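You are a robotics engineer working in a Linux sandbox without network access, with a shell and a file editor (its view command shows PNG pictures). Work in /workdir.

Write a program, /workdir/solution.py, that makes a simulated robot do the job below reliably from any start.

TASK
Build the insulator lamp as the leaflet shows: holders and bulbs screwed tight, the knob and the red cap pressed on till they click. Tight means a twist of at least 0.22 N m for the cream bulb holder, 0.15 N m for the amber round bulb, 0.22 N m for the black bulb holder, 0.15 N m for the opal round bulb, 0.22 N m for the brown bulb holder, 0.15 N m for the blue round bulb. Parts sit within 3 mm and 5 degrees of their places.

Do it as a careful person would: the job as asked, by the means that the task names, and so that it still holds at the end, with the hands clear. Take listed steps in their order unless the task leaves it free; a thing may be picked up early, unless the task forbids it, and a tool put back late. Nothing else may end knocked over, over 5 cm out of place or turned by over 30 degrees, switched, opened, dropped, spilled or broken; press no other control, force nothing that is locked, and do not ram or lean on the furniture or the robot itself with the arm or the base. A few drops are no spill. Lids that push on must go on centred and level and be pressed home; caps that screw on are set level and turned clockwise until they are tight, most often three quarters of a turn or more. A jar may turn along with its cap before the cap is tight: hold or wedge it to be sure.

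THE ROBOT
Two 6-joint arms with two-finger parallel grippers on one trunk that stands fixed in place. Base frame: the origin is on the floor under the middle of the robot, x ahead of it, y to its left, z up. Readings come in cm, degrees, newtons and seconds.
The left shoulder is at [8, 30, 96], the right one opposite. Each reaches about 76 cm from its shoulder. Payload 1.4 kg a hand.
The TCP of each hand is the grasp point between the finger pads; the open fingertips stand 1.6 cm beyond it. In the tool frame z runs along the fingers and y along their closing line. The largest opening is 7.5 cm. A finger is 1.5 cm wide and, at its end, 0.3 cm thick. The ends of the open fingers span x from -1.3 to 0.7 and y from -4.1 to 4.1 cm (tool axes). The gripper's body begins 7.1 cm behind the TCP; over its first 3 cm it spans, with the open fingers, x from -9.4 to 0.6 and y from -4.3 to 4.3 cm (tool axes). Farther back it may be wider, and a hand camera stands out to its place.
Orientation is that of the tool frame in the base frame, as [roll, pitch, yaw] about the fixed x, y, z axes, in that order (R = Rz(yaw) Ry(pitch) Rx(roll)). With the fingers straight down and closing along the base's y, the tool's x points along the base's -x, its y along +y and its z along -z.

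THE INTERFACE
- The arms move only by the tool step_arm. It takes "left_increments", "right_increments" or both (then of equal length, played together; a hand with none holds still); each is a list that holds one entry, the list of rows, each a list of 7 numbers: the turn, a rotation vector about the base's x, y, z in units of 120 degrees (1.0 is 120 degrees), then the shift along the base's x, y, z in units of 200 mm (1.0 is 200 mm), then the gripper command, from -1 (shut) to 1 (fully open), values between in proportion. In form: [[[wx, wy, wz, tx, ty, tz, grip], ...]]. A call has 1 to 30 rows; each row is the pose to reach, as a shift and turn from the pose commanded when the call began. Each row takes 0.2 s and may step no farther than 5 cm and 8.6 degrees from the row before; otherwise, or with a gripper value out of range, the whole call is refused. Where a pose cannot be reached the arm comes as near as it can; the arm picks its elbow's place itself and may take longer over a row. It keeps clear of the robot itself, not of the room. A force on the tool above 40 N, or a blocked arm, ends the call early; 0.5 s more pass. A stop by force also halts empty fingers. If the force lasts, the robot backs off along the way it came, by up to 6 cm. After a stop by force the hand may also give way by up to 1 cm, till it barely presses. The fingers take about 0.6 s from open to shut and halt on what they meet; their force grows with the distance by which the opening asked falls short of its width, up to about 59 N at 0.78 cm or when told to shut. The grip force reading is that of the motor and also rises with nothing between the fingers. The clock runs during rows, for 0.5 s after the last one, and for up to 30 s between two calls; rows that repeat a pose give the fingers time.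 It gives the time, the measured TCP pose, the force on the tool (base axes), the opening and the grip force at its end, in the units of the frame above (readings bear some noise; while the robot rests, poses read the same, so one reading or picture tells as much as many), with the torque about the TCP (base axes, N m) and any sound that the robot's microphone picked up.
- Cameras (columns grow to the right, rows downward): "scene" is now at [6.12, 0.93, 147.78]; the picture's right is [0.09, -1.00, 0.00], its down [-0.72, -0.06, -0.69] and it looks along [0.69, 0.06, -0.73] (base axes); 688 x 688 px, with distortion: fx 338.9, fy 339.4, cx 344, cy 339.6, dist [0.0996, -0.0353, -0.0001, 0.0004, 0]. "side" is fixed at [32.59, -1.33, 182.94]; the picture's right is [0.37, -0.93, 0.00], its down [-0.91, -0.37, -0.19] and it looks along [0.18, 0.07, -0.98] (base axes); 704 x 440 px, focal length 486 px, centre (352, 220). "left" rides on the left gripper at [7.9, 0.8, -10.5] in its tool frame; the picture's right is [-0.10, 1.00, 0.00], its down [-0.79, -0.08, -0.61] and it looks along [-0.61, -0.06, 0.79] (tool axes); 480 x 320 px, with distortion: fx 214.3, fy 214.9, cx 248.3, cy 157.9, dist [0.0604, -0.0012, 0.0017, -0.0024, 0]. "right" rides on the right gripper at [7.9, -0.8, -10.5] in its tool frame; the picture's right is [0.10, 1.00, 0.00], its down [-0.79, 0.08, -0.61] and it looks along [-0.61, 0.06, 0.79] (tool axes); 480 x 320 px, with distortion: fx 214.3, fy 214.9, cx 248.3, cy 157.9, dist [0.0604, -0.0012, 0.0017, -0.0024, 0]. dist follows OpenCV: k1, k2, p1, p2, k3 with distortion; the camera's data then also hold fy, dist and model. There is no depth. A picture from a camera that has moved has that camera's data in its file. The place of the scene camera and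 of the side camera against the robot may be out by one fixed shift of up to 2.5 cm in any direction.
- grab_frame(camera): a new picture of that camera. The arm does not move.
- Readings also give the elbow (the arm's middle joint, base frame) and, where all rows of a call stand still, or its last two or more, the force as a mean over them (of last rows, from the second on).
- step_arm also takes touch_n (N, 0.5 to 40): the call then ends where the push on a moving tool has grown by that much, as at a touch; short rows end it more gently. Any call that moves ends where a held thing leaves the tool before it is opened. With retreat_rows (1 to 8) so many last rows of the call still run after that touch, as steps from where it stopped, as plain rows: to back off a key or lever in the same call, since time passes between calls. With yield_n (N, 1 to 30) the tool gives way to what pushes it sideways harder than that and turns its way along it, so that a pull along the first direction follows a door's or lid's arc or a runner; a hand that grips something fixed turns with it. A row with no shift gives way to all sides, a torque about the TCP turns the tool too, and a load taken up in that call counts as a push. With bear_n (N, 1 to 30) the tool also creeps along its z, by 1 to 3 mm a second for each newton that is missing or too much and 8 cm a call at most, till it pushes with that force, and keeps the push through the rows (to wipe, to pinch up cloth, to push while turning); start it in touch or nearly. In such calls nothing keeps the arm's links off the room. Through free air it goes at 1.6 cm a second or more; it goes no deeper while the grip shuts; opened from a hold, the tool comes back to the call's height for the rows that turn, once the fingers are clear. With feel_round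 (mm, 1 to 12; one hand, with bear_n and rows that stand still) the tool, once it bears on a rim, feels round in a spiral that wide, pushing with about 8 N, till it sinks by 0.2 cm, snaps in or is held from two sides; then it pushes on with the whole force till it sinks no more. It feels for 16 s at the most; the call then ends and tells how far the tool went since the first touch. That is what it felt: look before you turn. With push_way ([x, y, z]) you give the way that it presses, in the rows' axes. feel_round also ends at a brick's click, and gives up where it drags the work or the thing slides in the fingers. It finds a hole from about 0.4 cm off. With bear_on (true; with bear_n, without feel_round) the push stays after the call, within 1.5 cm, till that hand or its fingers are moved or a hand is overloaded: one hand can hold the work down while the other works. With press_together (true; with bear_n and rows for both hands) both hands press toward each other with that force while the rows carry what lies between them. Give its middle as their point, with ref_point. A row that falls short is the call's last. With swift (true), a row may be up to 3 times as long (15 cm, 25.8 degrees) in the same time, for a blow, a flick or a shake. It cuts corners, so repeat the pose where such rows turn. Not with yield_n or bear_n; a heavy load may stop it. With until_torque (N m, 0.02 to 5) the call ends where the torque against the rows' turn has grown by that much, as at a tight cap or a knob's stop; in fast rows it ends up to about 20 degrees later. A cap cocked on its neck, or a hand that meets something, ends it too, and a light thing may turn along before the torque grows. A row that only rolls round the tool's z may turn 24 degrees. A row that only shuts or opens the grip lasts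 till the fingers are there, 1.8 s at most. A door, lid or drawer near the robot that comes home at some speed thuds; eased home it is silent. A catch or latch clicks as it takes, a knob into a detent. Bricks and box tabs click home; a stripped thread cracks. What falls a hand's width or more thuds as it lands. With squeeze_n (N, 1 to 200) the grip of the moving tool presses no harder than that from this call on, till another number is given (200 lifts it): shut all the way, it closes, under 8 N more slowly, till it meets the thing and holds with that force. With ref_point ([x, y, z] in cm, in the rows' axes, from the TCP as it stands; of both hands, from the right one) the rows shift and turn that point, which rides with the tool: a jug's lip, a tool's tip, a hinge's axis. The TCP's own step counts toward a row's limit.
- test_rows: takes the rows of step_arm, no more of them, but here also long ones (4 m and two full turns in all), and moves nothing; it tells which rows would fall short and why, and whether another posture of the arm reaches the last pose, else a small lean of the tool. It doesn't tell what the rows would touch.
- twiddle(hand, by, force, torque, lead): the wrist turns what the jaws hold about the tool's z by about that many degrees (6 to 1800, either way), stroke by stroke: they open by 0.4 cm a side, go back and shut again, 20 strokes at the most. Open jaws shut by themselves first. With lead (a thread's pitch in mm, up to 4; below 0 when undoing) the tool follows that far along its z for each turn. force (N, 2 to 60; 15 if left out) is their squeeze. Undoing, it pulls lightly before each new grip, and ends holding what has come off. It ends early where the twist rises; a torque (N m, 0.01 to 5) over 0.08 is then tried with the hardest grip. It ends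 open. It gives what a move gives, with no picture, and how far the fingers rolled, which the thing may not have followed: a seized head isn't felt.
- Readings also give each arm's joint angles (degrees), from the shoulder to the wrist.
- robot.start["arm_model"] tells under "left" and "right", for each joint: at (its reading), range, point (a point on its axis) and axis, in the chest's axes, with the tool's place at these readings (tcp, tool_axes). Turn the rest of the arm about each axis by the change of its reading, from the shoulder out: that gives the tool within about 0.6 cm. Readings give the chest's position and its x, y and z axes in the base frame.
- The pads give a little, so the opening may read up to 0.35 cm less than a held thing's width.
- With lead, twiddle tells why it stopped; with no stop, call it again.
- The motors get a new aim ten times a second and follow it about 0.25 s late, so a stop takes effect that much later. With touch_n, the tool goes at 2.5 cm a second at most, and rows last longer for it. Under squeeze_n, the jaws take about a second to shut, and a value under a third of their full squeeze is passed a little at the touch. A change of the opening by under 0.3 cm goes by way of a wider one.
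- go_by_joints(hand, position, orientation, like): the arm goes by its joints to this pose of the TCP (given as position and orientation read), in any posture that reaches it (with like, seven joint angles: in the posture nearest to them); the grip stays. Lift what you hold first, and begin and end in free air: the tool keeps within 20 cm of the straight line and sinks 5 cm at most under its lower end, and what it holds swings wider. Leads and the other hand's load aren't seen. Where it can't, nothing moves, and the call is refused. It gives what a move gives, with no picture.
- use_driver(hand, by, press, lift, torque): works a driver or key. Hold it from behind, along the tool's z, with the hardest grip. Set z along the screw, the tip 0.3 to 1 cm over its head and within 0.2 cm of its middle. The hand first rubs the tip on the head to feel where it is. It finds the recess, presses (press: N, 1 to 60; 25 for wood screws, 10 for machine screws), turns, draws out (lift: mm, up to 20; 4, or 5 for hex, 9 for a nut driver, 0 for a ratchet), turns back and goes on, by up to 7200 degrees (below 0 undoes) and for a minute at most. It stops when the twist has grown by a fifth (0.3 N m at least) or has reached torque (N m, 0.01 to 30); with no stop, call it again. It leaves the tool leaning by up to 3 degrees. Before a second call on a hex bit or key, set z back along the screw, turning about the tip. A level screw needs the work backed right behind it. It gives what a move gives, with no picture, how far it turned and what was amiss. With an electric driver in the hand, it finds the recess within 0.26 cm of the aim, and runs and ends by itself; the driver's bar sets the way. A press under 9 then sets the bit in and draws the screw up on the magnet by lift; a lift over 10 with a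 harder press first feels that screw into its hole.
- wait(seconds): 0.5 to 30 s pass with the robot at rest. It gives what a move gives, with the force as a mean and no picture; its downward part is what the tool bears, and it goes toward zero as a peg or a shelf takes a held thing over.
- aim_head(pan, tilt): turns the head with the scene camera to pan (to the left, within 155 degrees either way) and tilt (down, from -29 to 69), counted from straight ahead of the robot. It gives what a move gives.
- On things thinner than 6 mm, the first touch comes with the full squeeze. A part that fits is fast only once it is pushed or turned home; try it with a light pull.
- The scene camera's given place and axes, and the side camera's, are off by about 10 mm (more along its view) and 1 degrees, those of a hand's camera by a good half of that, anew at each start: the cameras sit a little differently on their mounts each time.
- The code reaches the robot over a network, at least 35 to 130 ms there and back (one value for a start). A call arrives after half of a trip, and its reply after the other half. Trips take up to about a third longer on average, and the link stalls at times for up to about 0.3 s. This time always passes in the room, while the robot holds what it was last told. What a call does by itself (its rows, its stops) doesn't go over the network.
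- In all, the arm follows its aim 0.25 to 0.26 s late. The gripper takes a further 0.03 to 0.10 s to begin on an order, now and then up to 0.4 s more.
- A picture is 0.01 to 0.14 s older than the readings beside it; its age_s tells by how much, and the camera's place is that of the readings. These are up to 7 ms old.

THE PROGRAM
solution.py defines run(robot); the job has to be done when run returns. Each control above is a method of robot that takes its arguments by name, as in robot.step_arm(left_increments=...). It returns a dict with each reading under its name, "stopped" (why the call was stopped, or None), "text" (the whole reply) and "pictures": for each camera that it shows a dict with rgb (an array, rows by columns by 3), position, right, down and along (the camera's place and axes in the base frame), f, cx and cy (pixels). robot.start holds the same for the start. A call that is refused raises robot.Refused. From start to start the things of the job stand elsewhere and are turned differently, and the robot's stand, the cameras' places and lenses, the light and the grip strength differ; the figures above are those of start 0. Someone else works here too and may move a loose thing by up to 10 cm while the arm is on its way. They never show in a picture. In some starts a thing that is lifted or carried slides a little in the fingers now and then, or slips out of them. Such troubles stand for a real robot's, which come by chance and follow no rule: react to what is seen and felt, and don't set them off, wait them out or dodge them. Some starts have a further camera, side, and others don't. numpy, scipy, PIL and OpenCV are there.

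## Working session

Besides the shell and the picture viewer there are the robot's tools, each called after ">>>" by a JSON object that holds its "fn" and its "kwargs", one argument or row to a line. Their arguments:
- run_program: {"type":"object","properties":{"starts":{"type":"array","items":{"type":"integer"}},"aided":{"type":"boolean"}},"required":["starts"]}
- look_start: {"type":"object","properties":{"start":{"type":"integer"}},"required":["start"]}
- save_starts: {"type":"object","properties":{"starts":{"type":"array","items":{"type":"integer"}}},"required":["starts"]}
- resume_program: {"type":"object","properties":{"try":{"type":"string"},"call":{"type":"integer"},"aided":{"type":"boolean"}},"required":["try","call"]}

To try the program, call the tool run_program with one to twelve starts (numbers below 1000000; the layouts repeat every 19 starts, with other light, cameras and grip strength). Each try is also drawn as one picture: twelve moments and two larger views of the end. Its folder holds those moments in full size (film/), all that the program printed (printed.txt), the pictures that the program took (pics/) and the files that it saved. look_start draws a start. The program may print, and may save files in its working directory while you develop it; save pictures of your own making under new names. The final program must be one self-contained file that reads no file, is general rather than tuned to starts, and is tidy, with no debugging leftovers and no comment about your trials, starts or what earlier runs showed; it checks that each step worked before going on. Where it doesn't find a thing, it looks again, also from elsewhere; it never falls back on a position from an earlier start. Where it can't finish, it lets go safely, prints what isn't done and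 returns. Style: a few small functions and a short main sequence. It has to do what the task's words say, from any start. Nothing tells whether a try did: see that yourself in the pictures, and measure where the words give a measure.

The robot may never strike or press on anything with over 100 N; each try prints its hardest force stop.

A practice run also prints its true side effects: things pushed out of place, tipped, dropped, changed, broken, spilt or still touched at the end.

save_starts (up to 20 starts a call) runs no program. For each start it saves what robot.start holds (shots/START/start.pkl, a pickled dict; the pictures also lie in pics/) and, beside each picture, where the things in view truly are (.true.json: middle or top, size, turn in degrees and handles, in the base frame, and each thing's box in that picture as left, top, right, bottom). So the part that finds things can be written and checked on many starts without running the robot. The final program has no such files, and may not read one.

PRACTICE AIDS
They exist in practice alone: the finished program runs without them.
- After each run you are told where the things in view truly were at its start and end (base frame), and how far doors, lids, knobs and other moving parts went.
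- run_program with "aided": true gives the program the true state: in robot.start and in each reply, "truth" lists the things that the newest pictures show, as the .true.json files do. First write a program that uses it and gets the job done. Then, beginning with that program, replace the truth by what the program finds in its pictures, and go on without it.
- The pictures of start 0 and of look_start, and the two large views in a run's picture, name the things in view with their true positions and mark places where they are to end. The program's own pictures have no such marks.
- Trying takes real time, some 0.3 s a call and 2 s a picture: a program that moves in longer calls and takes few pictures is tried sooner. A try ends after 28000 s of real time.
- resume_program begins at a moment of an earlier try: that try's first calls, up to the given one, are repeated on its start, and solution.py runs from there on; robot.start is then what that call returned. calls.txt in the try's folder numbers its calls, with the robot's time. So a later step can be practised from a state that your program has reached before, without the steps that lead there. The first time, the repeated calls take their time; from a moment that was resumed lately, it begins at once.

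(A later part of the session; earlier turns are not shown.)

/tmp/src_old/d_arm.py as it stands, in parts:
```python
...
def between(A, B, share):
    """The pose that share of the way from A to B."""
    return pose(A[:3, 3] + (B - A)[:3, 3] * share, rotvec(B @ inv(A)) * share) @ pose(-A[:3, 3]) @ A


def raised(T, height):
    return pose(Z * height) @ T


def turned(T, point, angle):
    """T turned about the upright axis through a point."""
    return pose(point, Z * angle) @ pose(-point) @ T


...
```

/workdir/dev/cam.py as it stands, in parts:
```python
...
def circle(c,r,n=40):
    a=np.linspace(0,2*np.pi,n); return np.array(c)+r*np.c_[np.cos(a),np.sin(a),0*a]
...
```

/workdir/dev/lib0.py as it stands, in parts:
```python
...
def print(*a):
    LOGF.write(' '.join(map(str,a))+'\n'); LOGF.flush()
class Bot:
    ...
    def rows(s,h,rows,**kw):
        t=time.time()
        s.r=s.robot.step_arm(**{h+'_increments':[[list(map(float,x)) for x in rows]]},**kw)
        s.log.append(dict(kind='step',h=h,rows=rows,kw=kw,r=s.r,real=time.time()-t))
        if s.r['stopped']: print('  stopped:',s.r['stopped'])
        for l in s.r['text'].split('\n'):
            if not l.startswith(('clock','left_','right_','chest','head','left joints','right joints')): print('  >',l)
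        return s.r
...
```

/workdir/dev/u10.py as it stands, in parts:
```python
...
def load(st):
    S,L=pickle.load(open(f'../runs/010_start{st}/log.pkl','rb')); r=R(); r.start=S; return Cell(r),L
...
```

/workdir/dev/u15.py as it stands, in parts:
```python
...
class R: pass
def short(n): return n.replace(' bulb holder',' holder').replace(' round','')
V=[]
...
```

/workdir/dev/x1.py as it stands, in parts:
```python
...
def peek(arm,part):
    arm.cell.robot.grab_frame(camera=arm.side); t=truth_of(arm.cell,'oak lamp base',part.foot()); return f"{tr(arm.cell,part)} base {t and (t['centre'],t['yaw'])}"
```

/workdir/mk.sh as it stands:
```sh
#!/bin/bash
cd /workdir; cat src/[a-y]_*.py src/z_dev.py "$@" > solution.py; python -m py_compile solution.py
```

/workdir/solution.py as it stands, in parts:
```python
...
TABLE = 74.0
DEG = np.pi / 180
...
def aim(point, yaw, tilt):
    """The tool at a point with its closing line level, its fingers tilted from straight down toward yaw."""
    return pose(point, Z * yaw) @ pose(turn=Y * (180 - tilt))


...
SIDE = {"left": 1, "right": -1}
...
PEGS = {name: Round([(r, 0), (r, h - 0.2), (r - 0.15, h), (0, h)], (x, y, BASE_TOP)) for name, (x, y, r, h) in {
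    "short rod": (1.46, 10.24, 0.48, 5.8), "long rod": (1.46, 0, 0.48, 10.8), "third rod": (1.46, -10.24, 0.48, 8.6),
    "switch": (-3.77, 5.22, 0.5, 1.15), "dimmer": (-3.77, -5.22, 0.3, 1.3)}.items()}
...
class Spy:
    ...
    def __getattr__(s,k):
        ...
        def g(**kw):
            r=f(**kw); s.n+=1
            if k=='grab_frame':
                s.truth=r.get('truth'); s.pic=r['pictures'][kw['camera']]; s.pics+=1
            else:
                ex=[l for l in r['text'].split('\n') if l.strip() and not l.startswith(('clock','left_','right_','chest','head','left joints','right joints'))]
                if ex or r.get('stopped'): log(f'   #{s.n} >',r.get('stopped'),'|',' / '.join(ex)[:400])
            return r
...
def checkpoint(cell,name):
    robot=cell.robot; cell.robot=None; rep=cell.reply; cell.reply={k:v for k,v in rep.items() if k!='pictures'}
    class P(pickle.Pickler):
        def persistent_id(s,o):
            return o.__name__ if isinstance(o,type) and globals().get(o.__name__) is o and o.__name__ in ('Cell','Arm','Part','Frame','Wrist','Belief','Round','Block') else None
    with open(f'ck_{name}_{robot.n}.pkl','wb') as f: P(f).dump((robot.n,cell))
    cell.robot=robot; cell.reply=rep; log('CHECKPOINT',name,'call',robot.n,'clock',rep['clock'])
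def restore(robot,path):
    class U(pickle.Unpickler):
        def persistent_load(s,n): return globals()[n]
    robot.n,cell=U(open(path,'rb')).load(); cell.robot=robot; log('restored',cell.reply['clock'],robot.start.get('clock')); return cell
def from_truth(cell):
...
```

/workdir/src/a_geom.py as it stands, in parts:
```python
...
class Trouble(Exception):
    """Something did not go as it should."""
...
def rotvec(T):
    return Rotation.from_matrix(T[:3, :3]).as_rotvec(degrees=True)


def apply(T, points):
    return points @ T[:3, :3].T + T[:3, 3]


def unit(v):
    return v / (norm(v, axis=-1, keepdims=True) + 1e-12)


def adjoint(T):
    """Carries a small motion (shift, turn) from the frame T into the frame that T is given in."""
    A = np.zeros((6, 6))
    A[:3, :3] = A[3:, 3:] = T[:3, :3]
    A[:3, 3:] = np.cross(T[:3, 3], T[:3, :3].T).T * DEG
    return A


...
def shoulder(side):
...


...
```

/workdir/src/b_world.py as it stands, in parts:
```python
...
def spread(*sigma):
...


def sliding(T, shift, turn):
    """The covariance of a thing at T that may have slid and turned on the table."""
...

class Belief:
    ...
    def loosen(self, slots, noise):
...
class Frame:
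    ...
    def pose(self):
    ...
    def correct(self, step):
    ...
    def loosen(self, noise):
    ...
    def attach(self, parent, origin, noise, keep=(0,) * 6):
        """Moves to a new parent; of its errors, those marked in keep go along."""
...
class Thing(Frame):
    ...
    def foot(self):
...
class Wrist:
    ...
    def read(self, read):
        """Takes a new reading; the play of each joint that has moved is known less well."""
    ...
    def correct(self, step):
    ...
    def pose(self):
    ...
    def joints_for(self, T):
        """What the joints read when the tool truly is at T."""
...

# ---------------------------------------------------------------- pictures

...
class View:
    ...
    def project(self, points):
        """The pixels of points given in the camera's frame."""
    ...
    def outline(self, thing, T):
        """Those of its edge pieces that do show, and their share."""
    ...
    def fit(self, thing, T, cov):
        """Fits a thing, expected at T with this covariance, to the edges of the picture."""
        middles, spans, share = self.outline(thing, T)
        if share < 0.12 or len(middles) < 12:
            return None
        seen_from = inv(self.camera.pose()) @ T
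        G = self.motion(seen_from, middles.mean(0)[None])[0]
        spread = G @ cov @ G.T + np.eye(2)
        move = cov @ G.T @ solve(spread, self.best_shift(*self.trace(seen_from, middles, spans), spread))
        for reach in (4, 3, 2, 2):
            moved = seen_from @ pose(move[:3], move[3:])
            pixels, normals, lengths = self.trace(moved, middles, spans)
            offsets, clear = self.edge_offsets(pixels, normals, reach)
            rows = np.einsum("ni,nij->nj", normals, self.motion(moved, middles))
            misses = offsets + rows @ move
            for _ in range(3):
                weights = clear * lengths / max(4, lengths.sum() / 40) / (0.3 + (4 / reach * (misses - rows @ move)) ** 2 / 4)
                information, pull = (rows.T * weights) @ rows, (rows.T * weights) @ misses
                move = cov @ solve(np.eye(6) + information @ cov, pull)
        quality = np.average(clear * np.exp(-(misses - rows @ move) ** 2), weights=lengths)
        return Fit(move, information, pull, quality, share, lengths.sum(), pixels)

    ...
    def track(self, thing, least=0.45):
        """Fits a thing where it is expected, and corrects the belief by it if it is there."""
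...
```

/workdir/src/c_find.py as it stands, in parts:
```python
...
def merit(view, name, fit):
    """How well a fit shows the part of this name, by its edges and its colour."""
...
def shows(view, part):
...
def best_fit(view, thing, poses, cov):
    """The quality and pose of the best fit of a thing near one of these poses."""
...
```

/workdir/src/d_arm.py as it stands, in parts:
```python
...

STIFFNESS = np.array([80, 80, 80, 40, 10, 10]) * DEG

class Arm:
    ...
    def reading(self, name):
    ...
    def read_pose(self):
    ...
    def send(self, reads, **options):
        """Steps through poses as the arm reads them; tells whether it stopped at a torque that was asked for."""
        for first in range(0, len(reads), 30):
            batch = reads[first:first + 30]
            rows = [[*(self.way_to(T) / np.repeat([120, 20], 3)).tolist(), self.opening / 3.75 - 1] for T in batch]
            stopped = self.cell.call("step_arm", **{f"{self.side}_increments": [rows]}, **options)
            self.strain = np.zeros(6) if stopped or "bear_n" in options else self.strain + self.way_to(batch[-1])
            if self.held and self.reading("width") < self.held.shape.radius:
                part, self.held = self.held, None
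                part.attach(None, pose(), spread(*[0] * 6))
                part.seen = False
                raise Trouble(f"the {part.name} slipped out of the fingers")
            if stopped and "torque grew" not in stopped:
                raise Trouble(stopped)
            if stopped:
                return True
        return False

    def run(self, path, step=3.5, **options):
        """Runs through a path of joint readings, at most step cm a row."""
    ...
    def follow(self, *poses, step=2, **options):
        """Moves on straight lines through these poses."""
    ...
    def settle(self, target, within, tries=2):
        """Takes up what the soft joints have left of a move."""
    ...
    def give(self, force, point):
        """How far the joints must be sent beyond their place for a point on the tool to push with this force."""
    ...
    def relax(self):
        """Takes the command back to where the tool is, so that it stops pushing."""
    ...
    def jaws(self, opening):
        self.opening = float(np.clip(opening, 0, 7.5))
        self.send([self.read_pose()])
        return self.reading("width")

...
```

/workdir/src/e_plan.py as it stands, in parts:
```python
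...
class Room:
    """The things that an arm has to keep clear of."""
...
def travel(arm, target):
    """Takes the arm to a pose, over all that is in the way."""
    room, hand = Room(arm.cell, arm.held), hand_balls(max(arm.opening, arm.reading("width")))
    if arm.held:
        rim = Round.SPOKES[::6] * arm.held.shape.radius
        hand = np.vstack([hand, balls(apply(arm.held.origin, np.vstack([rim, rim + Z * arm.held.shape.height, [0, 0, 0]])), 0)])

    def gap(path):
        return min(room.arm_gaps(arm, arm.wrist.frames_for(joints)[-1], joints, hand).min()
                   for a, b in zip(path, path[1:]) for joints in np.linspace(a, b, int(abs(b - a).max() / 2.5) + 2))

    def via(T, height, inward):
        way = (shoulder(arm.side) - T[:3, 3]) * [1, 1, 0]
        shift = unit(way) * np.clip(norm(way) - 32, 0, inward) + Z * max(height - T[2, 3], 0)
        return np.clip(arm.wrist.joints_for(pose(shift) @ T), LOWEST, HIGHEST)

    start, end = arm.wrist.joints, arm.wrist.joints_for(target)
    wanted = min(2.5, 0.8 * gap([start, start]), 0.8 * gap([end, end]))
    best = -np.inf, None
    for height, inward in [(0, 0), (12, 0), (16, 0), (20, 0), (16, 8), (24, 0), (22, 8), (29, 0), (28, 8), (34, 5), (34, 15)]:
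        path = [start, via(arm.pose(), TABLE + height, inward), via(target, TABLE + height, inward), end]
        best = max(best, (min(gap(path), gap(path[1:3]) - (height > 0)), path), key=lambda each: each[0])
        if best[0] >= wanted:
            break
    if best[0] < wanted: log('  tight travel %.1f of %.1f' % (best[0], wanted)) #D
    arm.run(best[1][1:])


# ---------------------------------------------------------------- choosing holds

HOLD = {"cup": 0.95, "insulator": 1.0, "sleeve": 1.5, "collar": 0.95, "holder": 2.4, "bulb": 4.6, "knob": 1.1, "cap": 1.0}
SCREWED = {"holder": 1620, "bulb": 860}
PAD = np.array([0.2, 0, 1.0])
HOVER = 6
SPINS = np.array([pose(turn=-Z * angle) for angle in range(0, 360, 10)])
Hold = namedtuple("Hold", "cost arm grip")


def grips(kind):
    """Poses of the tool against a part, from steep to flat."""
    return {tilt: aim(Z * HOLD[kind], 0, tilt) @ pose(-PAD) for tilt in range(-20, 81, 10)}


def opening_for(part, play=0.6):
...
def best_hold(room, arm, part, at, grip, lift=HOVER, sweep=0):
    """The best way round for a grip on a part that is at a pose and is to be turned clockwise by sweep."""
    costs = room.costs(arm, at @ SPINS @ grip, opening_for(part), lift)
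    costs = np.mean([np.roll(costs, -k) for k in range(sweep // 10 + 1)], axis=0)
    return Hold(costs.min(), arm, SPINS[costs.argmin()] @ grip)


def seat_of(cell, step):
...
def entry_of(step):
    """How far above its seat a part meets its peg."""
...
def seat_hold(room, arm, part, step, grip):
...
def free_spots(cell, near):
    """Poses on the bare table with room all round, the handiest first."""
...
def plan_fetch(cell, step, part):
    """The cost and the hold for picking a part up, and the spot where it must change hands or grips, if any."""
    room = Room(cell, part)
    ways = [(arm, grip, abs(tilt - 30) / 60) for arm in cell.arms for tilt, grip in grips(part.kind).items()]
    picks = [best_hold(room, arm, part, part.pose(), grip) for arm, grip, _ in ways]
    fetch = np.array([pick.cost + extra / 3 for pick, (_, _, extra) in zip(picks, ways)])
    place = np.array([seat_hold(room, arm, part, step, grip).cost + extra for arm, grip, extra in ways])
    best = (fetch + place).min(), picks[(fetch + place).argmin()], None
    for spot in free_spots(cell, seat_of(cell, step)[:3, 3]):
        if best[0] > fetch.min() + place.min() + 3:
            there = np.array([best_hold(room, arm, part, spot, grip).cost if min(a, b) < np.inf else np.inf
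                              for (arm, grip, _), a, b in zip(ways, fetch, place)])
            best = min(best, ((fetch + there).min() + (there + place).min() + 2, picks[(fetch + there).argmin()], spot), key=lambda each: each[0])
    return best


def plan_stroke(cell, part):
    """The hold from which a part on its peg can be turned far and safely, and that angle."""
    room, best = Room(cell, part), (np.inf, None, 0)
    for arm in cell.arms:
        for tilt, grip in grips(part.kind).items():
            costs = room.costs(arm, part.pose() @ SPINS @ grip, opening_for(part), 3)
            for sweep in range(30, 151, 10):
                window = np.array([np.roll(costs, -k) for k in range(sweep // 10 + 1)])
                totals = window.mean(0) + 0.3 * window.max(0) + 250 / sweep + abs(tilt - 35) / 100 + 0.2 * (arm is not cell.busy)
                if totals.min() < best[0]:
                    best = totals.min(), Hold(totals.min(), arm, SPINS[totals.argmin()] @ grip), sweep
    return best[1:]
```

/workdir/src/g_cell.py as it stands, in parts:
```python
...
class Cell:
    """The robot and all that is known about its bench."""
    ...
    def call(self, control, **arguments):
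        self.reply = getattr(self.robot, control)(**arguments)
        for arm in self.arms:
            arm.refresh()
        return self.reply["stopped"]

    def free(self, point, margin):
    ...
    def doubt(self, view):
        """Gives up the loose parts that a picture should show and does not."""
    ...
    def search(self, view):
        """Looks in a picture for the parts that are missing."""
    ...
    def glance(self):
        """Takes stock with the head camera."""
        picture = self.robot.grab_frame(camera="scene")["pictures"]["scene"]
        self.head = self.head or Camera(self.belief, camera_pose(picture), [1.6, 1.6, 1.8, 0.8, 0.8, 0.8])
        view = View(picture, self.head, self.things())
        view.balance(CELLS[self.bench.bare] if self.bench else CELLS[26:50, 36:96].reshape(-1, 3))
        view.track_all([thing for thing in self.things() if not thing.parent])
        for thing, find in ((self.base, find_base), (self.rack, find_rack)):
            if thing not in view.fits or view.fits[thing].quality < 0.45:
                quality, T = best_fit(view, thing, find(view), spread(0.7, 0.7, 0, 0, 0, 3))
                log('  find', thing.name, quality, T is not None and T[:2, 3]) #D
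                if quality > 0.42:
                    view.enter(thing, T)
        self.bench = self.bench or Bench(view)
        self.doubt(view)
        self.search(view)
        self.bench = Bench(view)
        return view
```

```bash
cd /workdir && python - <<'E'
p='src/b_world.py'; s=open(p).read()
s=s.replace("if share < 0.12 or len(middles) < 12:","if len(middles) < (12 if share > 0.12 else 30):")
open(p,'w').write(s)
p='src/d_arm.py'; s=open(p).read()
s=s.replace("        self.send([self.read_pose()])\n","        self.send([self.read_pose()], squeeze_n=SQUEEZE)\n").replace("STIFFNESS =","SQUEEZE = 48\nSTIFFNESS =")
open(p,'w').write(s)
p='src/e_plan.py'; s=open(p).read()
s=s.replace('''    """Takes the arm to a pose, over all that is in the way."""
''','''    """Takes the arm to a pose, over all that is in the way; the other arm makes room first."""
    if arm.cell.busy not in (None, arm):
        park(arm.cell.busy)
    arm.cell.busy = arm
''')
s=s.replace('''    arm.run(best[1][1:])

''','''    arm.run(best[1][1:])


def home(side):
    return aim([15, 52 * SIDE[side], 100], 68 * SIDE[side], 0)


def park(arm):
    travel(arm, home(arm.side))
    arm.cell.busy = None

''')
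open(p,'w').write(s)
p='src/g_cell.py'; s=open(p).read()
s=s.replace('''        self.reply = getattr(self.robot, control)(**arguments)
''','''        try:
            self.reply = getattr(self.robot, control)(**arguments)
        except self.robot.Refused as refusal:
            raise Trouble(refusal) from None
''')
s=s.replace('''        """Takes stock with the head camera."""
''','''        """Takes stock with the head camera."""
        if self.busy:
            park(self.busy)
''')
s+='''

# Where a hand looks from: its heading from the shoulder, distance, height, turn and tilt.
LOOKOUTS = [(-25, 30, 22, 0, 0), (5, 32, 20, -35, 10), (-50, 36, 20, 35, 15), (-25, 40, 21, 0, 35), (0, 26, 19, 10, -12), (-60, 32, 19, -10, -5)]


def look_round(arm):
    """Looks over the bench from several sides, which also calibrates the arm."""
    for heading, distance, height, turn, tilt in LOOKOUTS:
        heading, turn = SIDE[arm.side] * np.array([heading, turn])
        point = apply(pose([*shoulder(arm.side)[:2], TABLE + height], Z * heading), X * distance)
        travel(arm, aim(point, heading + turn, tilt))
        view = arm.look()
        arm.cell.doubt(view)
        arm.cell.search(view)
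        log('lookout', len(view.fits), '%.2f' % np.mean([f.quality for f in view.fits.values()] + [.7])) #D


def survey(cell):
    for arm in cell.arms:
        arm.run([arm.wrist.joints_for(home(arm.side))])
    cell.call("aim_head", pan=0, tilt=56)
    cell.glance()
    for arm in cell.arms[::-1]:
        look_round(arm)
'''
open(p,'w').write(s)
E
cat > src/h_hand.py <<'E'


# ---------------------------------------------------------------- picking up and setting down

def slack(part, slide, pivot):
    """The covariance of a held part that may have slid and pivoted between the pads."""
    pads = adjoint(pose(Z * HOLD[part.kind]))
    return pads @ spread(slide, slide / 3, slide, pivot / 3, pivot, 0) @ pads.T


def upright(arm, foot):
    """The pose of the tool that stands the held part upright at foot."""
    T = arm.held.pose()
    return pose(foot, unit(np.cross(T[:3, 2], Z)) * np.arccos(min(T[2, 2], 1)) / DEG) @ pose(-T[:3, 3]) @ arm.pose()


def see_held(arm):
    """Looks, and finds out how the held part now sits in the fingers."""
    part, view = arm.held, arm.look()
    o = part.origin #D
    part.loosen(slack(part, 0.015, 0.3))
    fit = view.track(part)
    quality = fit.quality if fit else 0
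    pivots = [0] if quality > 0.55 else [0, -14, 14, -28, 28, -45, 45, -65, 65]
    better, T = best_fit(view, part, [part.pose() @ turned(pose(), Z * HOLD[part.kind], Y * a) for a in pivots], slack(part, 0.4, 6))
    if better > max(quality + 0.12, 0.45):
        part.attach(arm.wrist, inv(arm.pose()) @ T, slack(part, 0.2, 4))
        view.track(part)
        log('  SLID') #D
    dev_held(arm, view, o, quality, better) #D
    if max(quality, better) < 0.35:
        raise Trouble(f"the {part.name} does not show in the fingers")
    return view


def close_on(arm, part, grip):
    """Comes to a grip on a part that is close by, and shuts the fingers on it."""
    arm.settle(part.pose() @ grip, 0.15)
    view = arm.look()
    arm.settle(part.pose() @ grip, 0.15)
    miss = (part.pose() @ grip - arm.pose())[:3, 3]
    log('  at', miss, part in view.fits and '%.2f' % view.fits[part].quality, state(arm)) #D
    if norm(miss) > 0.5:
        raise Trouble(f"the hand does not get to the {part.name}")
    if abs(arm.jaws(0) - 2 * part.shape.radius + 0.1) > 0.4:
        raise Trouble(f"the fingers did not shut on the {part.name}")


def reach_for(hold, part):
    """Comes down over a part, after making sure that it and its neighbours are still where they were."""
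    arm, cell = hold.arm, hold.arm.cell
    arm.opening = min(opening_for(part, 0.75), 7.5)
    travel(arm, raised(part.pose() @ hold.grip, HOVER))
    (part.parent or part).loosen(sliding(part.pose(), 0.3, 1))
    view = arm.look()
    dev_look(arm, view, part) #D
    if not shows(view, part):
        raise Trouble(f"the {part.name} is not where it was")
    goal = part.pose() @ hold.grip
    arm.follow(raised(goal, HOVER - 1), raised(goal, 1.2), step=1.5)
    arm.follow(goal, step=0.7)


def pick(hold, part):
    arm = hold.arm
    log('PICK', part.name, arm.side, part.foot(), 'cost %.2f' % hold.cost, tilt_yaw(part.pose() @ hold.grip)) #D
    arm.shunned.append(part.pose() @ hold.grip)
    reach_for(hold, part)
    close_on(arm, part, hold.grip)
    arm.shunned.pop()
    seen = inv(arm.pose()) @ part.pose()
    axis = unit(seen[:3, 2] * [1, 0, 1])
    origin = pose(seen[:3, 3] * [1, 0, 1], Y * np.arctan2(axis[0], axis[2]) / DEG)
    part.attach(arm.wrist, origin, slack(part, 0.08, 2), keep=(1, 0, 1, 0, 1, 0))
    arm.held = part
    arm.follow(raised(arm.pose(), HOVER))
    see_held(arm)


def let_go(arm, parent, origin, noise):
    """Opens the fingers; the part is then taken to be at origin on its parent."""
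    part = arm.held
    arm.relax()
    arm.held = None
    part.attach(parent, origin, noise, keep=(parent is None,) * 2 + (0,) * 4)
    arm.jaws(opening_for(part, 0.5))


def withdraw(arm, part):
    """Lifts the open hand off a part, and checks that the part stays."""
    arm.follow(raised(arm.pose(), HOVER))
    view = arm.look()
    dev_look(arm, view, part) #D
    if not shows(view, part):
        raise Trouble(f"the {part.name} did not stay where it was put")


def set_down(arm, wanted=()):
    """Stands the held part on the table: at the wanted spot, or else at a free one."""
    part, room = arm.held, Room(arm.cell, arm.held)
    for spot in [*wanted, *free_spots(arm.cell, part.foot())]:
        hold = best_hold(room, arm, part, spot, inv(part.origin))
        if hold.cost < np.inf:
            break
    else:
        raise Trouble(f"there is no place to stand the {part.name}")
    log('SET DOWN', part.name, spot[:3, 3], 'cost %.2f' % hold.cost) #D
    travel(arm, raised(spot @ hold.grip, HOVER))
    for height in (2, 0.5):
        see_held(arm)
        arm.follow(upright(arm, spot[:3, 3] + Z * height), step=1.5)
    arm.strain[:] = 0
    for _ in range(3):
        if part.foot()[2] > TABLE + 0.05:
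            arm.follow(upright(arm, part.foot() * [1, 1, 0] + Z * (TABLE - 0.1)), step=0.3)
    log('  down', part.foot(), part.pose()[:2, 2] / DEG, arm.strain, state(arm)) #D
    arm.strain[:] = 0
    stand = pose([*part.foot()[:2], TABLE])
    let_go(arm, None, stand, sliding(stand, 0.15, 0))
    withdraw(arm, part)


# ---------------------------------------------------------------- fitting parts

# How far above its seat a part stops until it is pressed or screwed.
CATCH = {"holder": 0.45, "bulb": 0.9, "cap": 0.4, "knob": 0.4}
OFFSETS = np.array([(0, 0), (0, 0), (-0.15, 0), (0.15, 0), (0, 0.15), (0, -0.15)]) @ np.eye(2, 3)
TWIST = 0.45


def height_on(cell, step, part):
    return part.foot()[2] - seat_of(cell, step)[2, 3]


def line_up(arm, step, offset):
    """Brings the held part upright just over its peg, by sight."""
    cell = arm.cell
    cell.base.loosen(sliding(cell.base.pose(), 0.1, 0.3))
    for height in (1.1, 0.45, 0.35):
        view = see_held(arm)
        lamp = [fit.quality for thing, fit in view.fits.items() if cell.base in (thing, thing.parent)]
        if not lamp or np.mean(lamp) < 0.42:
            raise Trouble("the base is not where it was")
        over = seat_of(cell, step)[:3, 3] + offset + Z * (entry_of(step) + height)
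        arm.follow(upright(arm, over), step=0.8)
    for _ in range(4):
        if norm((arm.held.foot() - over)[:2]) > 0.08:
            arm.follow(upright(arm, over))
    log('  lined up', arm.held.foot() - over, state(arm)) #D
    arm.strain[:] = 0


def sink(arm, step, offset):
    """Lowers the held part on its peg; tells whether it went as far as it should by itself."""
    seat, entry, catch = seat_of(arm.cell, step)[:3, 3] + offset, entry_of(step), CATCH.get(arm.held.kind, 0)
    heights = [h for h in (entry - 0.15, entry - 0.55, entry - 1) if h > catch + 0.2] + [catch + 0.6] * (entry > catch + 2)
    for height in heights + [catch - 0.1]:
        arm.follow(upright(arm, seat + Z * height), step=1)
        log('    sink %.2f' % height, arm.held.foot() - seat, arm.reading('force')) #D
        if height_on(arm.cell, step, arm.held) > height + 0.5:
            return False
    if height_on(arm.cell, step, arm.held) > catch + 0.08:
        arm.follow(upright(arm, seat + Z * (catch - 0.1)))
    return height_on(arm.cell, step, arm.held) < catch + 0.3


def holds_fast(arm):
    """Whether the held part resists a light pull."""
    arm.relax()
    before = arm.pose()[2, 3]
    arm.follow(raised(arm.pose(), 1.1), step=0.6)
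    log('  pull', arm.pose()[2, 3] - before, state(arm)) #D
    return arm.pose()[2, 3] < before + 0.6


def press_home(arm, step, offset):
    """Presses ever harder, straight down the peg, until the part clicks."""
    part = arm.held
    for _ in range(14):
        over = seat_of(arm.cell, step)[:3, 3] + offset + Z * height_on(arm.cell, step, part)
        arm.run([arm.wrist.joints_for(between(arm.pose(), upright(arm, over), 0.7)) + arm.give(-2.5 * Z, part.foot())], 0.4)
        log('    press', part.foot() - seat_of(arm.cell, step)[:3, 3], part.pose()[:2, 2] / DEG, arm.strain, state(arm)) #D
        if "click" in arm.cell.reply["text"]:
            return holds_fast(arm)
        if norm((part.foot() - over)[:2]) > 0.5:
            break
    return False


def swing(arm, part, angle, sinking=0.0, **options):
    """Swings the hand about a part's upright axis; tells how far it went and whether a twist stopped it."""
    start, shares = arm.pose(), np.linspace(0, 1, int(abs(angle) / 4) + 2)[1:]
    tools = np.array([raised(turned(start, part.foot(), Z * angle * share), -sinking * share) for share in shares])
    stopped = arm.run(arm.wrist.joints_for(tools), **options)
    return rotvec(arm.pose() @ inv(start))[2], stopped


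def start_thread(arm, step, offset):
    arm.follow(raised(arm.pose(), -0.5))
    swing(arm, arm.held, -40, step=1)
    log('  started', arm.held.foot() - seat_of(arm.cell, step)[:3, 3], state(arm)) #D
    return holds_fast(arm)


def fit_on(arm, step):
    """Puts the held part on its peg. Gives up, with the part in the hand, if this grip cannot do it."""
    cell, part = arm.cell, arm.held
    fasten = start_thread if part.kind in SCREWED else press_home if part.kind in CATCH else None
    for offset in OFFSETS:
        hold = seat_hold(Room(cell, part), arm, part, step, inv(part.origin))
        log('FIT', step, offset[:2], 'cost %.2f' % hold.cost, tilt_yaw(seat_of(cell, step) @ hold.grip)) #D
        if hold.cost == np.inf:
            break
        travel(arm, raised(seat_of(cell, step) @ hold.grip, entry_of(step) + 2.5))
        line_up(arm, step, offset)
        dev_mark(cell, 'lined') #D
        if sink(arm, step, offset) and (not fasten or fasten(arm, step, offset)):
            left = CATCH[part.kind] * (part.kind in SCREWED) if fasten else 0
            let_go(arm, cell.base, pose(PEGS[step.peg].at + Z * (step.seat + left)), spread(0.05, 0.05, 0.1, 0.3, 0.3, 0))
            part.step = step
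            withdraw(arm, part)
            return True
        arm.relax()
        arm.follow(raised(arm.pose(), max(entry_of(step) + 2 - height_on(cell, step, part), 0)), step=1)
        see_held(arm)
    return False


def tighten(cell, part):
    """Screws a part down, stroke by stroke, until two strokes in a row end at the twist."""
    hold, sweep = plan_stroke(cell, part)
    if not hold:
        raise Trouble(f"no hand can turn the {part.name}")
    log('TIGHTEN', part.name, hold.arm.side, 'cost %.2f' % hold.cost, sweep, tilt_yaw(part.pose() @ hold.grip)) #D
    arm, lead, total, stopped = hold.arm, CATCH[part.kind] / SCREWED[part.kind], 0, False
    reach_for(hold, part)
    while total < 1.7 * SCREWED[part.kind]:
        close_on(arm, part, hold.grip)
        arm.strain[:] = 0
        sinking = np.clip(height_on(cell, part.step, part), 0, lead * sweep)
        (angle, stopped), stopped_before = swing(arm, part, -sweep, sinking, until_torque=TWIST), stopped
        log('  stroke %.0f total %.0f height %.2f' % (angle, total - angle, height_on(cell, part.step, part)), stopped, arm.strain, state(arm)) #D
        part.correct(np.r_[Z * sinking * angle / sweep, 0, 0, 0])
        part.loosen(spread(0, 0, 0.03, 0, 0, 0))
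        cell.base.loosen(sliding(cell.base.pose(), 0.03, 0.2))
        arm.relax()
        arm.jaws(opening_for(part, 0.5))
        total -= angle
        if stopped and stopped_before and angle > -35:
            return withdraw(arm, part)
        swing(arm, part, rotvec(part.pose() @ hold.grip @ inv(arm.pose()))[2])
    raise Trouble(f"the {part.name} does not get tight")
E
cat > src/m_main.py <<'E'


# ---------------------------------------------------------------- the job

def loose_parts(cell, name):
    """The parts of this name that stand on the table; they are looked for if none is known."""
    for look in [cell.glance] + [lambda arm=arm: look_round(arm) for arm in cell.arms] + [None]:
        parts = [part for part in cell.parts if part.name == name and part.seen and not part.parent]
        if parts and cell.base.seen:
            return parts
        if not look:
            raise Trouble(f"the {name if cell.base.seen else 'base'} is nowhere to be seen")
        look()


def mount(cell, step):
    """Gets the part of a step onto its peg, by way of the table where one grip cannot do it."""
    for _ in range(4):
        plans = [(*plan_fetch(cell, step, part), part) for part in loose_parts(cell, step.name)]
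        cost, hold, spot, part = min(plans, key=lambda plan: plan[0])
        if cost == np.inf:
            raise Trouble(f"no hand can fetch the {step.name}")
        pick(hold, part)
        if spot is None and fit_on(hold.arm, step):
            return part
        set_down(hold.arm, [] if spot is None else [spot])
    raise Trouble(f"the {step.name} does not go on")


def clear_hands(cell):
    """Puts down or lets go of what the hand at work has, and parks it."""
    arm = cell.busy
    if arm:
        if not arm.held:
            arm.jaws(max(arm.opening, arm.reading("width") + 1))
        arm.follow(raised(arm.pose(), np.clip(TABLE + 20 - arm.pose()[2, 3], 0, 12)))
        if arm.held:
            set_down(arm)
        park(arm)


def do_step(cell, step):
    """Does one step of the leaflet; after a trouble it takes stock and goes on from what it finds."""
    for attempt in range(6):
        try:
            if attempt:
                clear_hands(cell)
                cell.glance()
            part = next((part for part in cell.parts if part.step == step), None) or mount(cell, step)
            if part.kind in SCREWED:
                tighten(cell, part)
            return True
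        except Trouble as trouble:
            print(f"{step.name}: {trouble}")
            log('TROUBLE', step.name, trouble) #D
    return False
E
cat > src/z_dev.py <<'E'


# ---- DEV harness
import pickle, time, os, glob, traceback
np.set_printoptions(precision=2,suppress=True,linewidth=200)
_LOG=open('dbg.txt','w')
def log(*a):
    _LOG.write(' '.join(map(str,a))+'\n'); _LOG.flush()
class Spy:
    def __init__(s,robot): s.r=robot; s.start=robot.start; s.Refused=robot.Refused; s.n=0; s.truth=robot.start.get('truth'); s.pics=0
    def __getattr__(s,k):
        f=getattr(s.r,k)
        def g(**kw):
            r=f(**kw); s.n+=1
            if k=='grab_frame':
                s.truth=r.get('truth'); s.pic=r['pictures'][kw['camera']]; s.pics+=1
            else:
                ex=[l for l in r['text'].split('\n') if l.strip() and not l.startswith(('clock','left_','right_','chest','head','left joints','right joints')) and 'torque grew' not in l]
                if ex: log(f'   #{s.n} >',' / '.join(ex)[:300])
            return r
        return g
def state(arm):
    return f"#{arm.cell.robot.n} t{arm.cell.reply['clock']:.0f} F{arm.reading('force')} T{arm.reading('wrist_torque')} w{arm.reading('width')} g{arm.reading('gripper_force')}"
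def short(n): return n.replace(' bulb holder',' holder').replace(' round','').replace('oak lamp ','')
def truth_of(cell,name,near):
    c=[t for t in cell.robot.truth or [] if short(t['name'])==name]
    return min(c,key=lambda t:norm(np.array(t['centre'])-near)) if c else None
def tr(cell,part):
    t=truth_of(cell,part.name,part.foot()); b=truth_of(cell,'base',part.foot())
    if not t: return ''
    e=apply(part.pose(),part.shape.centre)-t['centre']
    return f"err{e} tilt {t['tilt']} z {t['foot_top_z'][0]}"+(f" base err{cell.base.foot()[:2]-b['centre'][:2]}" if b else '')
def tilt_yaw(T): v=T[:3,1]; yaw=np.degrees(np.arctan2(-v[0],v[1])); return 'tilt %.0f yaw %.0f'%(np.degrees(np.arctan2(T[:2,2]@[np.cos(yaw*DEG),np.sin(yaw*DEG)],-T[2,2])),yaw)
def snap(view,name,s=2):
    im=cv2.resize(np.clip(view.rgb,0,255).astype(np.uint8),None,fx=s,fy=s,interpolation=cv2.INTER_CUBIC)
    for t in view.things:
        m,sp,sh=view.outline(t,t.pose())
        for u,v in (view.project(apply(inv(view.camera.pose())@t.pose(),m))+.5)*s-.5: cv2.circle(im,(int(round(u)),int(round(v))),0,(255,0,255),-1)
    cv2.imwrite(name+'.jpg',im[:,:,::-1])
def qs(view): return ' '.join('%s%.0f'%(t.name[0]+t.kind[0],f.quality*100) for t,f in view.fits.items() if t.parent or t.name=='base')+' n%d'%len(view.fits)
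def dev_held(arm,view,o,q,better):
    part=arm.held; d=inv(o)@part.origin; cell=arm.cell; snap(view,f'v{cell.robot.n}')
    log(f'  held #{cell.robot.n} q %.2f/%.2f'%(q,better),'moved',d[:3,3],rotvec(d)[:2],'axis',part.pose()[:2,2]/DEG,tr(cell,part),qs(view))
def dev_look(arm,view,part):
    cell=arm.cell; snap(view,f'v{cell.robot.n}'); f=view.fits.get(part)
    log(f'  look #{cell.robot.n}',f and 'q %.2f m %.2f s %.2f'%(f.quality,merit(view,part.name,f),f.share),part.origin[:3,3],tr(cell,part),qs(view))
def dev_mark(cell,name): pass
CLASSES=('Cell','Arm','Thing','Frame','Camera','Wrist','Belief','Round','Block','Bench','Step')
def checkpoint(cell,name):
    robot=cell.robot; cell.robot=None; rep=cell.reply; cell.reply={k:v for k,v in rep.items() if k!='pictures'}
    class P(pickle.Pickler):
        def persistent_id(s,o):
            return o.__name__ if isinstance(o,type) and globals().get(o.__name__) is o and o.__name__ in CLASSES else None
    with open(f'ck_{name}_{robot.n}.pkl','wb') as f: P(f).dump((robot.n,cell))
    cell.robot=robot; cell.reply=rep; log('CHECKPOINT',name,'call',robot.n,'clock',rep['clock'])
def restore(robot,path):
    class U(pickle.Unpickler):
        def persistent_load(s,n): return globals()[n]
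    robot.n,cell=U(open(path,'rb')).load(); cell.robot=robot; log('restored',cell.reply['clock'],robot.start.get('clock')); return cell
def dev_run(robot,steps,ck=None):
    robot=Spy(robot); t0=time.time()
    try:
        if ck: cell=restore(robot,ck)
        else: cell=Cell(robot); survey(cell); log(cell.arms[0].wrist.errors[:6],cell.arms[1].wrist.errors[:6])
        for k in steps:
            log('======',k,STEPS[k],'real %.0f'%(time.time()-t0)); checkpoint(cell,k)
            if not do_step(cell,STEPS[k]): print('FAILED',k); log('FAILED',k); break
        checkpoint(cell,'end'); clear_hands(cell); snap(cell.glance(),'end'); log('END',cell.reply['clock'],'real %.0f'%(time.time()-t0))
    except Exception: log(traceback.format_exc()); print('CRASH')
E
cat > dev/u17.py <<'E'
from u15 import *
def tilt_yaw(T): v=T[:3,1]; yaw=np.degrees(np.arctan2(-v[0],v[1])); return '%.0f/%.0f'%(np.degrees(np.arctan2(T[:2,2]@[np.cos(yaw*DEG),np.sin(yaw*DEG)],-T[2,2])),yaw)
def check(cell,st):
    out=[]; t0=time.time()
    for step in STEPS:
        txt=''
        for leg in range(3):
            parts=[p for p in cell.parts if p.name==step.name and not p.parent and p.seen]
            if not parts: txt='unseen'; part=None; break
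            cost,hold,spot,part=min([(*plan_fetch(cell,step,p),p) for p in parts],key=lambda e:e[0])
            txt+=f"{hold.arm.side[0].upper()}{tilt_yaw(part.pose()@hold.grip).split('/')[0]}:{cost:.1f}"+('>' if spot is not None else '')
            if cost==np.inf or cost>8: txt+=str(part.foot()[:2].round())
            if spot is None or cost==np.inf: break
            part.origin=spot
        if part:
            part.parent=cell.base; part.origin=pose(PEGS[step.peg].at+Z*step.seat)
            if part.kind in SCREWED:
                h,sw=plan_stroke(cell,part); txt+=f"({h.arm.side[0].upper()}{tilt_yaw(part.pose()@h.grip).split('/')[0]},{sw},{h.cost:.1f})" if h else '(NONE)'
        out.append(step.name.split()[1][:3]+' '+txt)
    print(st,cell.base.foot()[:2].round(),' | '.join(out),'%.0fs'%(time.time()-t0))
if __name__=='__main__':
  for st in map(int,sys.argv[1:]):
    cell,tr=survey(st); check(cell,st)
E
cd dev; (python u17.py 19 20 21 22 23 > /tmp/a.txt 2>&1 &  python u17.py 24 25 26 27 28 > /tmp/b.txt 2>&1; wait); cat /tmp/a.txt /tmp/b.txt
```

```text
19 [63. 10.] cap L30:3.6 | kno L30:2.0 | cup L30:2.6 | cup L50:3.6 | cup L50:5.1 | ins L30:2.6 | ins L50:3.1 | sle R50:1.9 | col L40:3.3 | ins L50:1.8 | ins L40:1.7 | hol L50:0.6(L50,120,3.0) | hol L50:0.6(L70,110,3.2) | hol R50:0.9(R70,90,3.7) | bul R30:2.4>L40:0.4(L60,100,3.4) | bul L50:0.6(L70,110,3.4) | bul L-20:inf[ 75. -11.](R80,100,3.5) 4s
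20 [48. -2.] cap R20:3.5 | kno L20:2.5 | cup L30:2.7 | cup L50:3.8 | cup L20:3.6 | ins L30:2.5 | ins L50:3.2 | sle R30:2.2 | col L30:2.9 | ins L-20:inf[22. 40.] | ins R30:1.5 | hol R-20:3.1(R30,150,2.3) | hol L30:0.1(R40,130,2.6) | hol R30:0.7(L30,150,2.5) | bul R30:0.3(R30,150,2.5) | bul R30:0.2(R50,130,2.8) | bul R50:1.3(L30,140,2.8) 5s
21 [56. 11.] cap L30:3.7 | kno L30:2.1 | cup L30:2.5 | cup R50:3.4 | cup R50:3.4 | ins L30:2.3 | ins L50:3.1 | sle L40:1.8 | col L30:3.0 | ins L40:1.6 | ins L30:1.6 | hol L40:0.4(L40,130,2.6) | hol L40:0.4(L50,110,3.0) | hol R40:0.4(R60,110,3.1) | bul L40:0.4(L40,110,2.9) | bul L40:0.5(L60,110,3.2) | bul R50:0.7(R60,110,3.2) 5s
22 [48. 10.] cap L0:3.9 | kno R30:2.2 | cup L10:2.4 | cup L50:3.5 | cup L20:3.3 | ins L10:2.2 | ins L50:3.1 | sle L30:1.3 | col L30:4.0 | ins L30:1.4 | ins L30:1.5 | hol L30:0.2(L30,150,2.3) | hol L40:0.6(L40,150,2.5) | hol R30:0.5(R40,130,2.7) | bul L40:0.4(L30,150,2.5) | bul R50:0.7(L40,130,2.7) | bul R30:0.3(R60,130,3.0) 5s
23 [47. 12.] cap L20:4.1 | kno L20:2.2 | cup L20:2.5 | cup L50:3.8 | cup L20:3.4 | ins L30:2.3 | ins L50:3.5 | sle L30:1.2 | col L20:2.9 | ins L30:1.5 | ins L30:1.4 | hol L30:0.4(L30,150,2.4) | hol R40:0.8(L40,130,2.6) | hol R40:0.4(R40,130,2.6) | bul R30:2.2>L30:0.2(L40,130,2.6) | bul L30:0.3(L50,130,2.8) | bul R30:0.3(R50,130,2.8) 5s
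24 [57.  1.] cap R30:4.0 | kno L30:2.1 | cup L30:2.5 | cup R50:3.3 | cup L50:3.2 | ins L30:2.3 | ins L50:3.1 | sle R30:1.2 | col R40:3.3 | ins L50:2.0 | ins L40:1.7 | hol L-20:inf[ 76. -28.](L50,120,2.9) | hol R40:0.5(R60,100,3.3) | hol L-20:inf[ 76. -16.](R40,110,2.9) | bul R60:2.4(L50,120,3.1) | bul R50:0.7(R60,100,3.6) | bul R40:0.4(R70,120,3.2) 4s
25 [68. 11.] cap L30:3.7 | kno L40:2.8 | cup L50:3.2 | cup L50:3.8 | cup L50:3.6 | ins L50:3.1 | ins L50:3.1 | sle L50:2.0 | col L50:3.7 | ins L-20:inf[75. 47.] | ins L50:2.0 | hol R20:2.8>L50:0.7(L80,80,4.2) | hol L50:0.9(L80,110,3.4) | hol L50:1.2(R70,80,4.0) | bul L60:0.9(L80,80,4.2) | bul L60:0.9(L80,100,3.5) | bul L60:0.9(R80,90,3.8) 3s
26 [51. -5.] cap R30:3.8 | kno R30:2.0 | cup L30:2.5 | cup R50:3.3 | cup R20:3.2 | ins L30:2.3 | ins L50:3.1 | sle L-20:inf[62.  1.] | col R30:2.9 | ins L50:1.9 | ins R30:1.4 | hol R40:0.6(L50,130,2.7) | hol R30:0.1(R50,130,2.8) | hol R30:0.2(R30,140,2.6) | bul R40:0.5(L40,110,3.0) | bul R40:0.4(R50,120,3.0) | bul R40:0.4(R40,120,3.0) 6s
27 [58. 15.] cap L30:3.6 | kno L30:2.0 | cup L30:2.5 | cup L50:3.5 | cup L50:3.5 | ins L30:2.3 | ins L50:3.1 | sle L40:1.7 | col L30:2.9 | ins L40:1.6 | ins L-20:inf[69. 17.] | hol L40:0.4(L40,130,2.6) | hol L30:0.3(L60,120,2.9) | hol L40:0.4(R70,110,3.3) | bul R50:2.4>L30:0.2(L40,110,2.9) | bul R30:2.4>L40:0.4(L50,110,3.1) | bul L50:0.7(R80,110,3.4) 5s
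28 [43. -0.] cap L-20:inf[ 23. -26.] | kno R30:2.5 | cup L10:2.4 | cup R50:4.2 | cup L50:3.9 | ins L10:2.3 | ins L50:3.2 | sle L50:5.6 | col R20:3.0 | ins L-20:inf[21. -2.] | ins R30:1.4 | hol L30:0.1(L30,150,2.3) | hol L30:0.3(L40,140,2.6) | hol L50:1.2(R30,150,2.4) | bul R40:0.4(L30,150,2.5) | bul R30:0.2(L40,120,2.8) | bul R30:0.6(R30,140,2.8) 7s
```

```bash
cd /workdir && python - <<'E'
p='src/e_plan.py'; s=open(p).read()
s=s.replace('''HOLD = {"cup": 0.95, "insulator": 1.0, "sleeve": 1.5, "collar": 0.95, "holder": 2.4, "bulb": 4.6, "knob": 1.1, "cap": 1.0}''','''# Heights above a part's foot at which the pads may take it, the better one first.
HOLDS = {"cup": [0.95], "insulator": [1.0, 2.8], "sleeve": [1.5, 2.4], "collar": [0.95], "holder": [2.6, 4.3],
         "bulb": [4.7, 5.6], "knob": [1.1], "cap": [1.0]}''')
s=s.replace("range(0, 360, 10)])","range(0, 360, 5)])").replace("sweep // 10","sweep // 5")
s=s.replace('''    """Poses of the tool against a part, from steep to flat."""
    return {tilt: aim(Z * HOLD[kind], 0, tilt) @ pose(-PAD) for tilt in range(-20, 81, 10)}''','''    """Poses of the tool against a part, each with what it costs to depart from the usual one."""
    return [(aim(Z * height, 0, tilt) @ pose(-PAD), abs(tilt - 30) / 60 + 0.4 * k)
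            for k, height in enumerate(HOLDS[kind]) for tilt in range(-40, 81, 5)]''')
s=s.replace("[(arm, grip, abs(tilt - 30) / 60) for arm in cell.arms for tilt, grip in grips(part.kind).items()]","[(arm, *grip) for arm in cell.arms for grip in grips(part.kind)]")
s=s.replace("for tilt, grip in grips(part.kind).items():","for grip, extra in grips(part.kind)[10::2]:").replace("abs(tilt - 35) / 100","extra / 2")
open(p,'w').write(s)
p='src/h_hand.py'; s=open(p).read()
s=s.replace('''def slack(part, slide, pivot):''','''def pad_height(part):
    return Z * apply(inv(part.origin), PAD)[2]


def slack(part, slide, pivot):''')
s=s.replace("pads = adjoint(pose(Z * HOLD[part.kind]))","pads = adjoint(pose(pad_height(part)))").replace("turned(pose(), Z * HOLD[part.kind], Y * a)","turned(pose(), pad_height(part), Y * a)")
s=s.replace('''    part.attach(arm.wrist, origin, slack(part, 0.08, 2), keep=(1, 0, 1, 0, 1, 0))
''','''    part.attach(arm.wrist, origin, spread(*[0] * 6), keep=(1, 0, 1, 0, 1, 0))
    part.loosen(slack(part, 0.08, 2))
''')
open(p,'w').write(s)
E
cd dev; (python u17.py 19 20 21 24 27 > /tmp/a.txt 2>&1 &  python u17.py 25 26 28 > /tmp/b.txt 2>&1; wait); cat /tmp/a.txt /tmp/b.txt
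```

```text
19 [63. 10.] cap L30:3.5 | kno L30:2.0 | cup L30:2.6 | cup L50:3.5 | cup L45:4.7 | ins L35:0.7 | ins L45:0.9 | sle R50:1.9 | col L40:3.3 | ins L50:1.0 | ins L45:0.9 | hol L45:0.5(L50,120,3.0) | hol L45:0.5(L70,110,3.2) | hol R55:0.8(R75,100,3.6) | bul R30:2.4>L40:0.4(L50,110,3.2) | bul L50:0.6(L70,110,3.3) | bul R60:9.2[ 75. -11.](R80,100,3.5) 25s
20 [48. -2.] cap R15:3.5 | kno L15:2.5 | cup L35:2.7 | cup L50:3.8 | cup L35:3.5 | ins L35:0.7 | ins L30:0.6 | sle R30:2.0 | col L30:2.9 | ins L-25:2.6 | ins R30:0.6 | hol R-30:2.5(R30,150,2.3) | hol R30:0.1(R40,130,2.6) | hol R30:0.6(L30,150,2.3) | bul R30:0.3(R30,150,2.4) | bul R30:0.2(R50,130,2.8) | bul R35:1.2(L30,140,2.7) 36s
21 [56. 11.] cap L30:3.7 | kno L30:2.1 | cup L30:2.5 | cup R50:3.4 | cup L35:3.2 | ins L30:0.6 | ins L35:0.8 | sle L40:1.6 | col L30:2.9 | ins L40:0.8 | ins L35:0.9 | hol L40:0.4(L40,130,2.6) | hol L35:0.2(L50,120,2.9) | hol R40:0.3(R70,120,3.0) | bul L40:0.4(L40,120,2.9) | bul L40:0.4(L60,110,3.1) | bul R45:0.5(R70,120,3.0) 34s
24 [57.  1.] cap R30:4.0 | kno L30:2.0 | cup L30:2.5 | cup R50:3.3 | cup L50:3.2 | ins L30:0.6 | ins L50:1.0 | sle R30:1.2 | col L40:3.3 | ins L50:1.2 | ins L40:0.9 | hol R60:2.5(L50,130,2.8) | hol R45:0.5(R60,100,3.3) | hol R55:8.2[ 76. -16.](R50,120,2.9) | bul R55:1.9(L50,120,3.0) | bul R50:0.6(R60,100,3.5) | bul R35:0.3(R70,120,3.1) 24s
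27 [58. 15.] cap L30:3.6 | kno L30:2.0 | cup L30:2.5 | cup L50:3.4 | cup L50:3.5 | ins L30:0.6 | ins L30:0.7 | sle L35:1.6 | col L30:2.9 | ins L40:0.8 | ins L-40:inf[69. 17.] | hol L35:0.3(L40,130,2.6) | hol L35:0.2(L50,120,2.8) | hol L40:0.4(R80,120,3.2) | bul R50:2.3>L30:0.1(L40,120,2.8) | bul R70:3.2(L50,110,3.0) | bul L50:0.6(R80,110,3.3) 27s
25 [68. 11.] cap L30:3.7 | kno L40:2.8 | cup L50:3.2 | cup L50:3.7 | cup L50:3.6 | ins L50:1.1 | ins L50:1.1 | sle L50:1.9 | col L50:3.7 | ins L55:1.4 | ins L50:1.1 | hol R20:2.8>L50:0.7(L65,90,3.9) | hol L55:0.8(L80,110,3.3) | hol L55:0.8(R75,90,3.9) | bul L55:0.7(L80,80,4.1) | bul L60:0.8(L80,110,3.3) | bul L60:0.8(R80,90,3.7) 20s
26 [51. -5.] cap R30:3.8 | kno R30:2.0 | cup L30:2.5 | cup R50:3.3 | cup R35:3.1 | ins L30:0.6 | ins L40:0.9 | sle L-40:inf[62.  1.] | col R30:2.9 | ins L50:1.1 | ins R30:0.6 | hol R35:0.4(L50,130,2.7) | hol R30:0.1(R50,130,2.8) | hol R30:0.1(R30,140,2.5) | bul R40:0.4(L50,120,2.9) | bul R40:0.4(R50,120,3.0) | bul R40:0.4(R30,120,2.9) 29s
28 [43. -0.] cap R-30:14.3[ 23. -26.] | kno R30:2.5 | cup L10:2.4 | cup R50:4.1 | cup L35:3.5 | ins R30:0.6 | ins L30:0.6 | sle L55:3.6 | col R25:3.0 | ins R-30:3.7 | ins R30:0.6 | hol L30:0.1(L30,150,2.3) | hol L30:0.3(L40,140,2.6) | hol L50:1.1(R30,150,2.4) | bul R35:0.3(L30,150,2.4) | bul R30:0.2(L50,130,2.8) | bul R30:0.5(R30,130,2.7) 43s
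```

```bash
cd /workdir
cat > dev/r.py <<'E'
def run(robot): dev_run(robot,range(3))
E
./mk.sh dev/r.py
```

```text
(no output)
```

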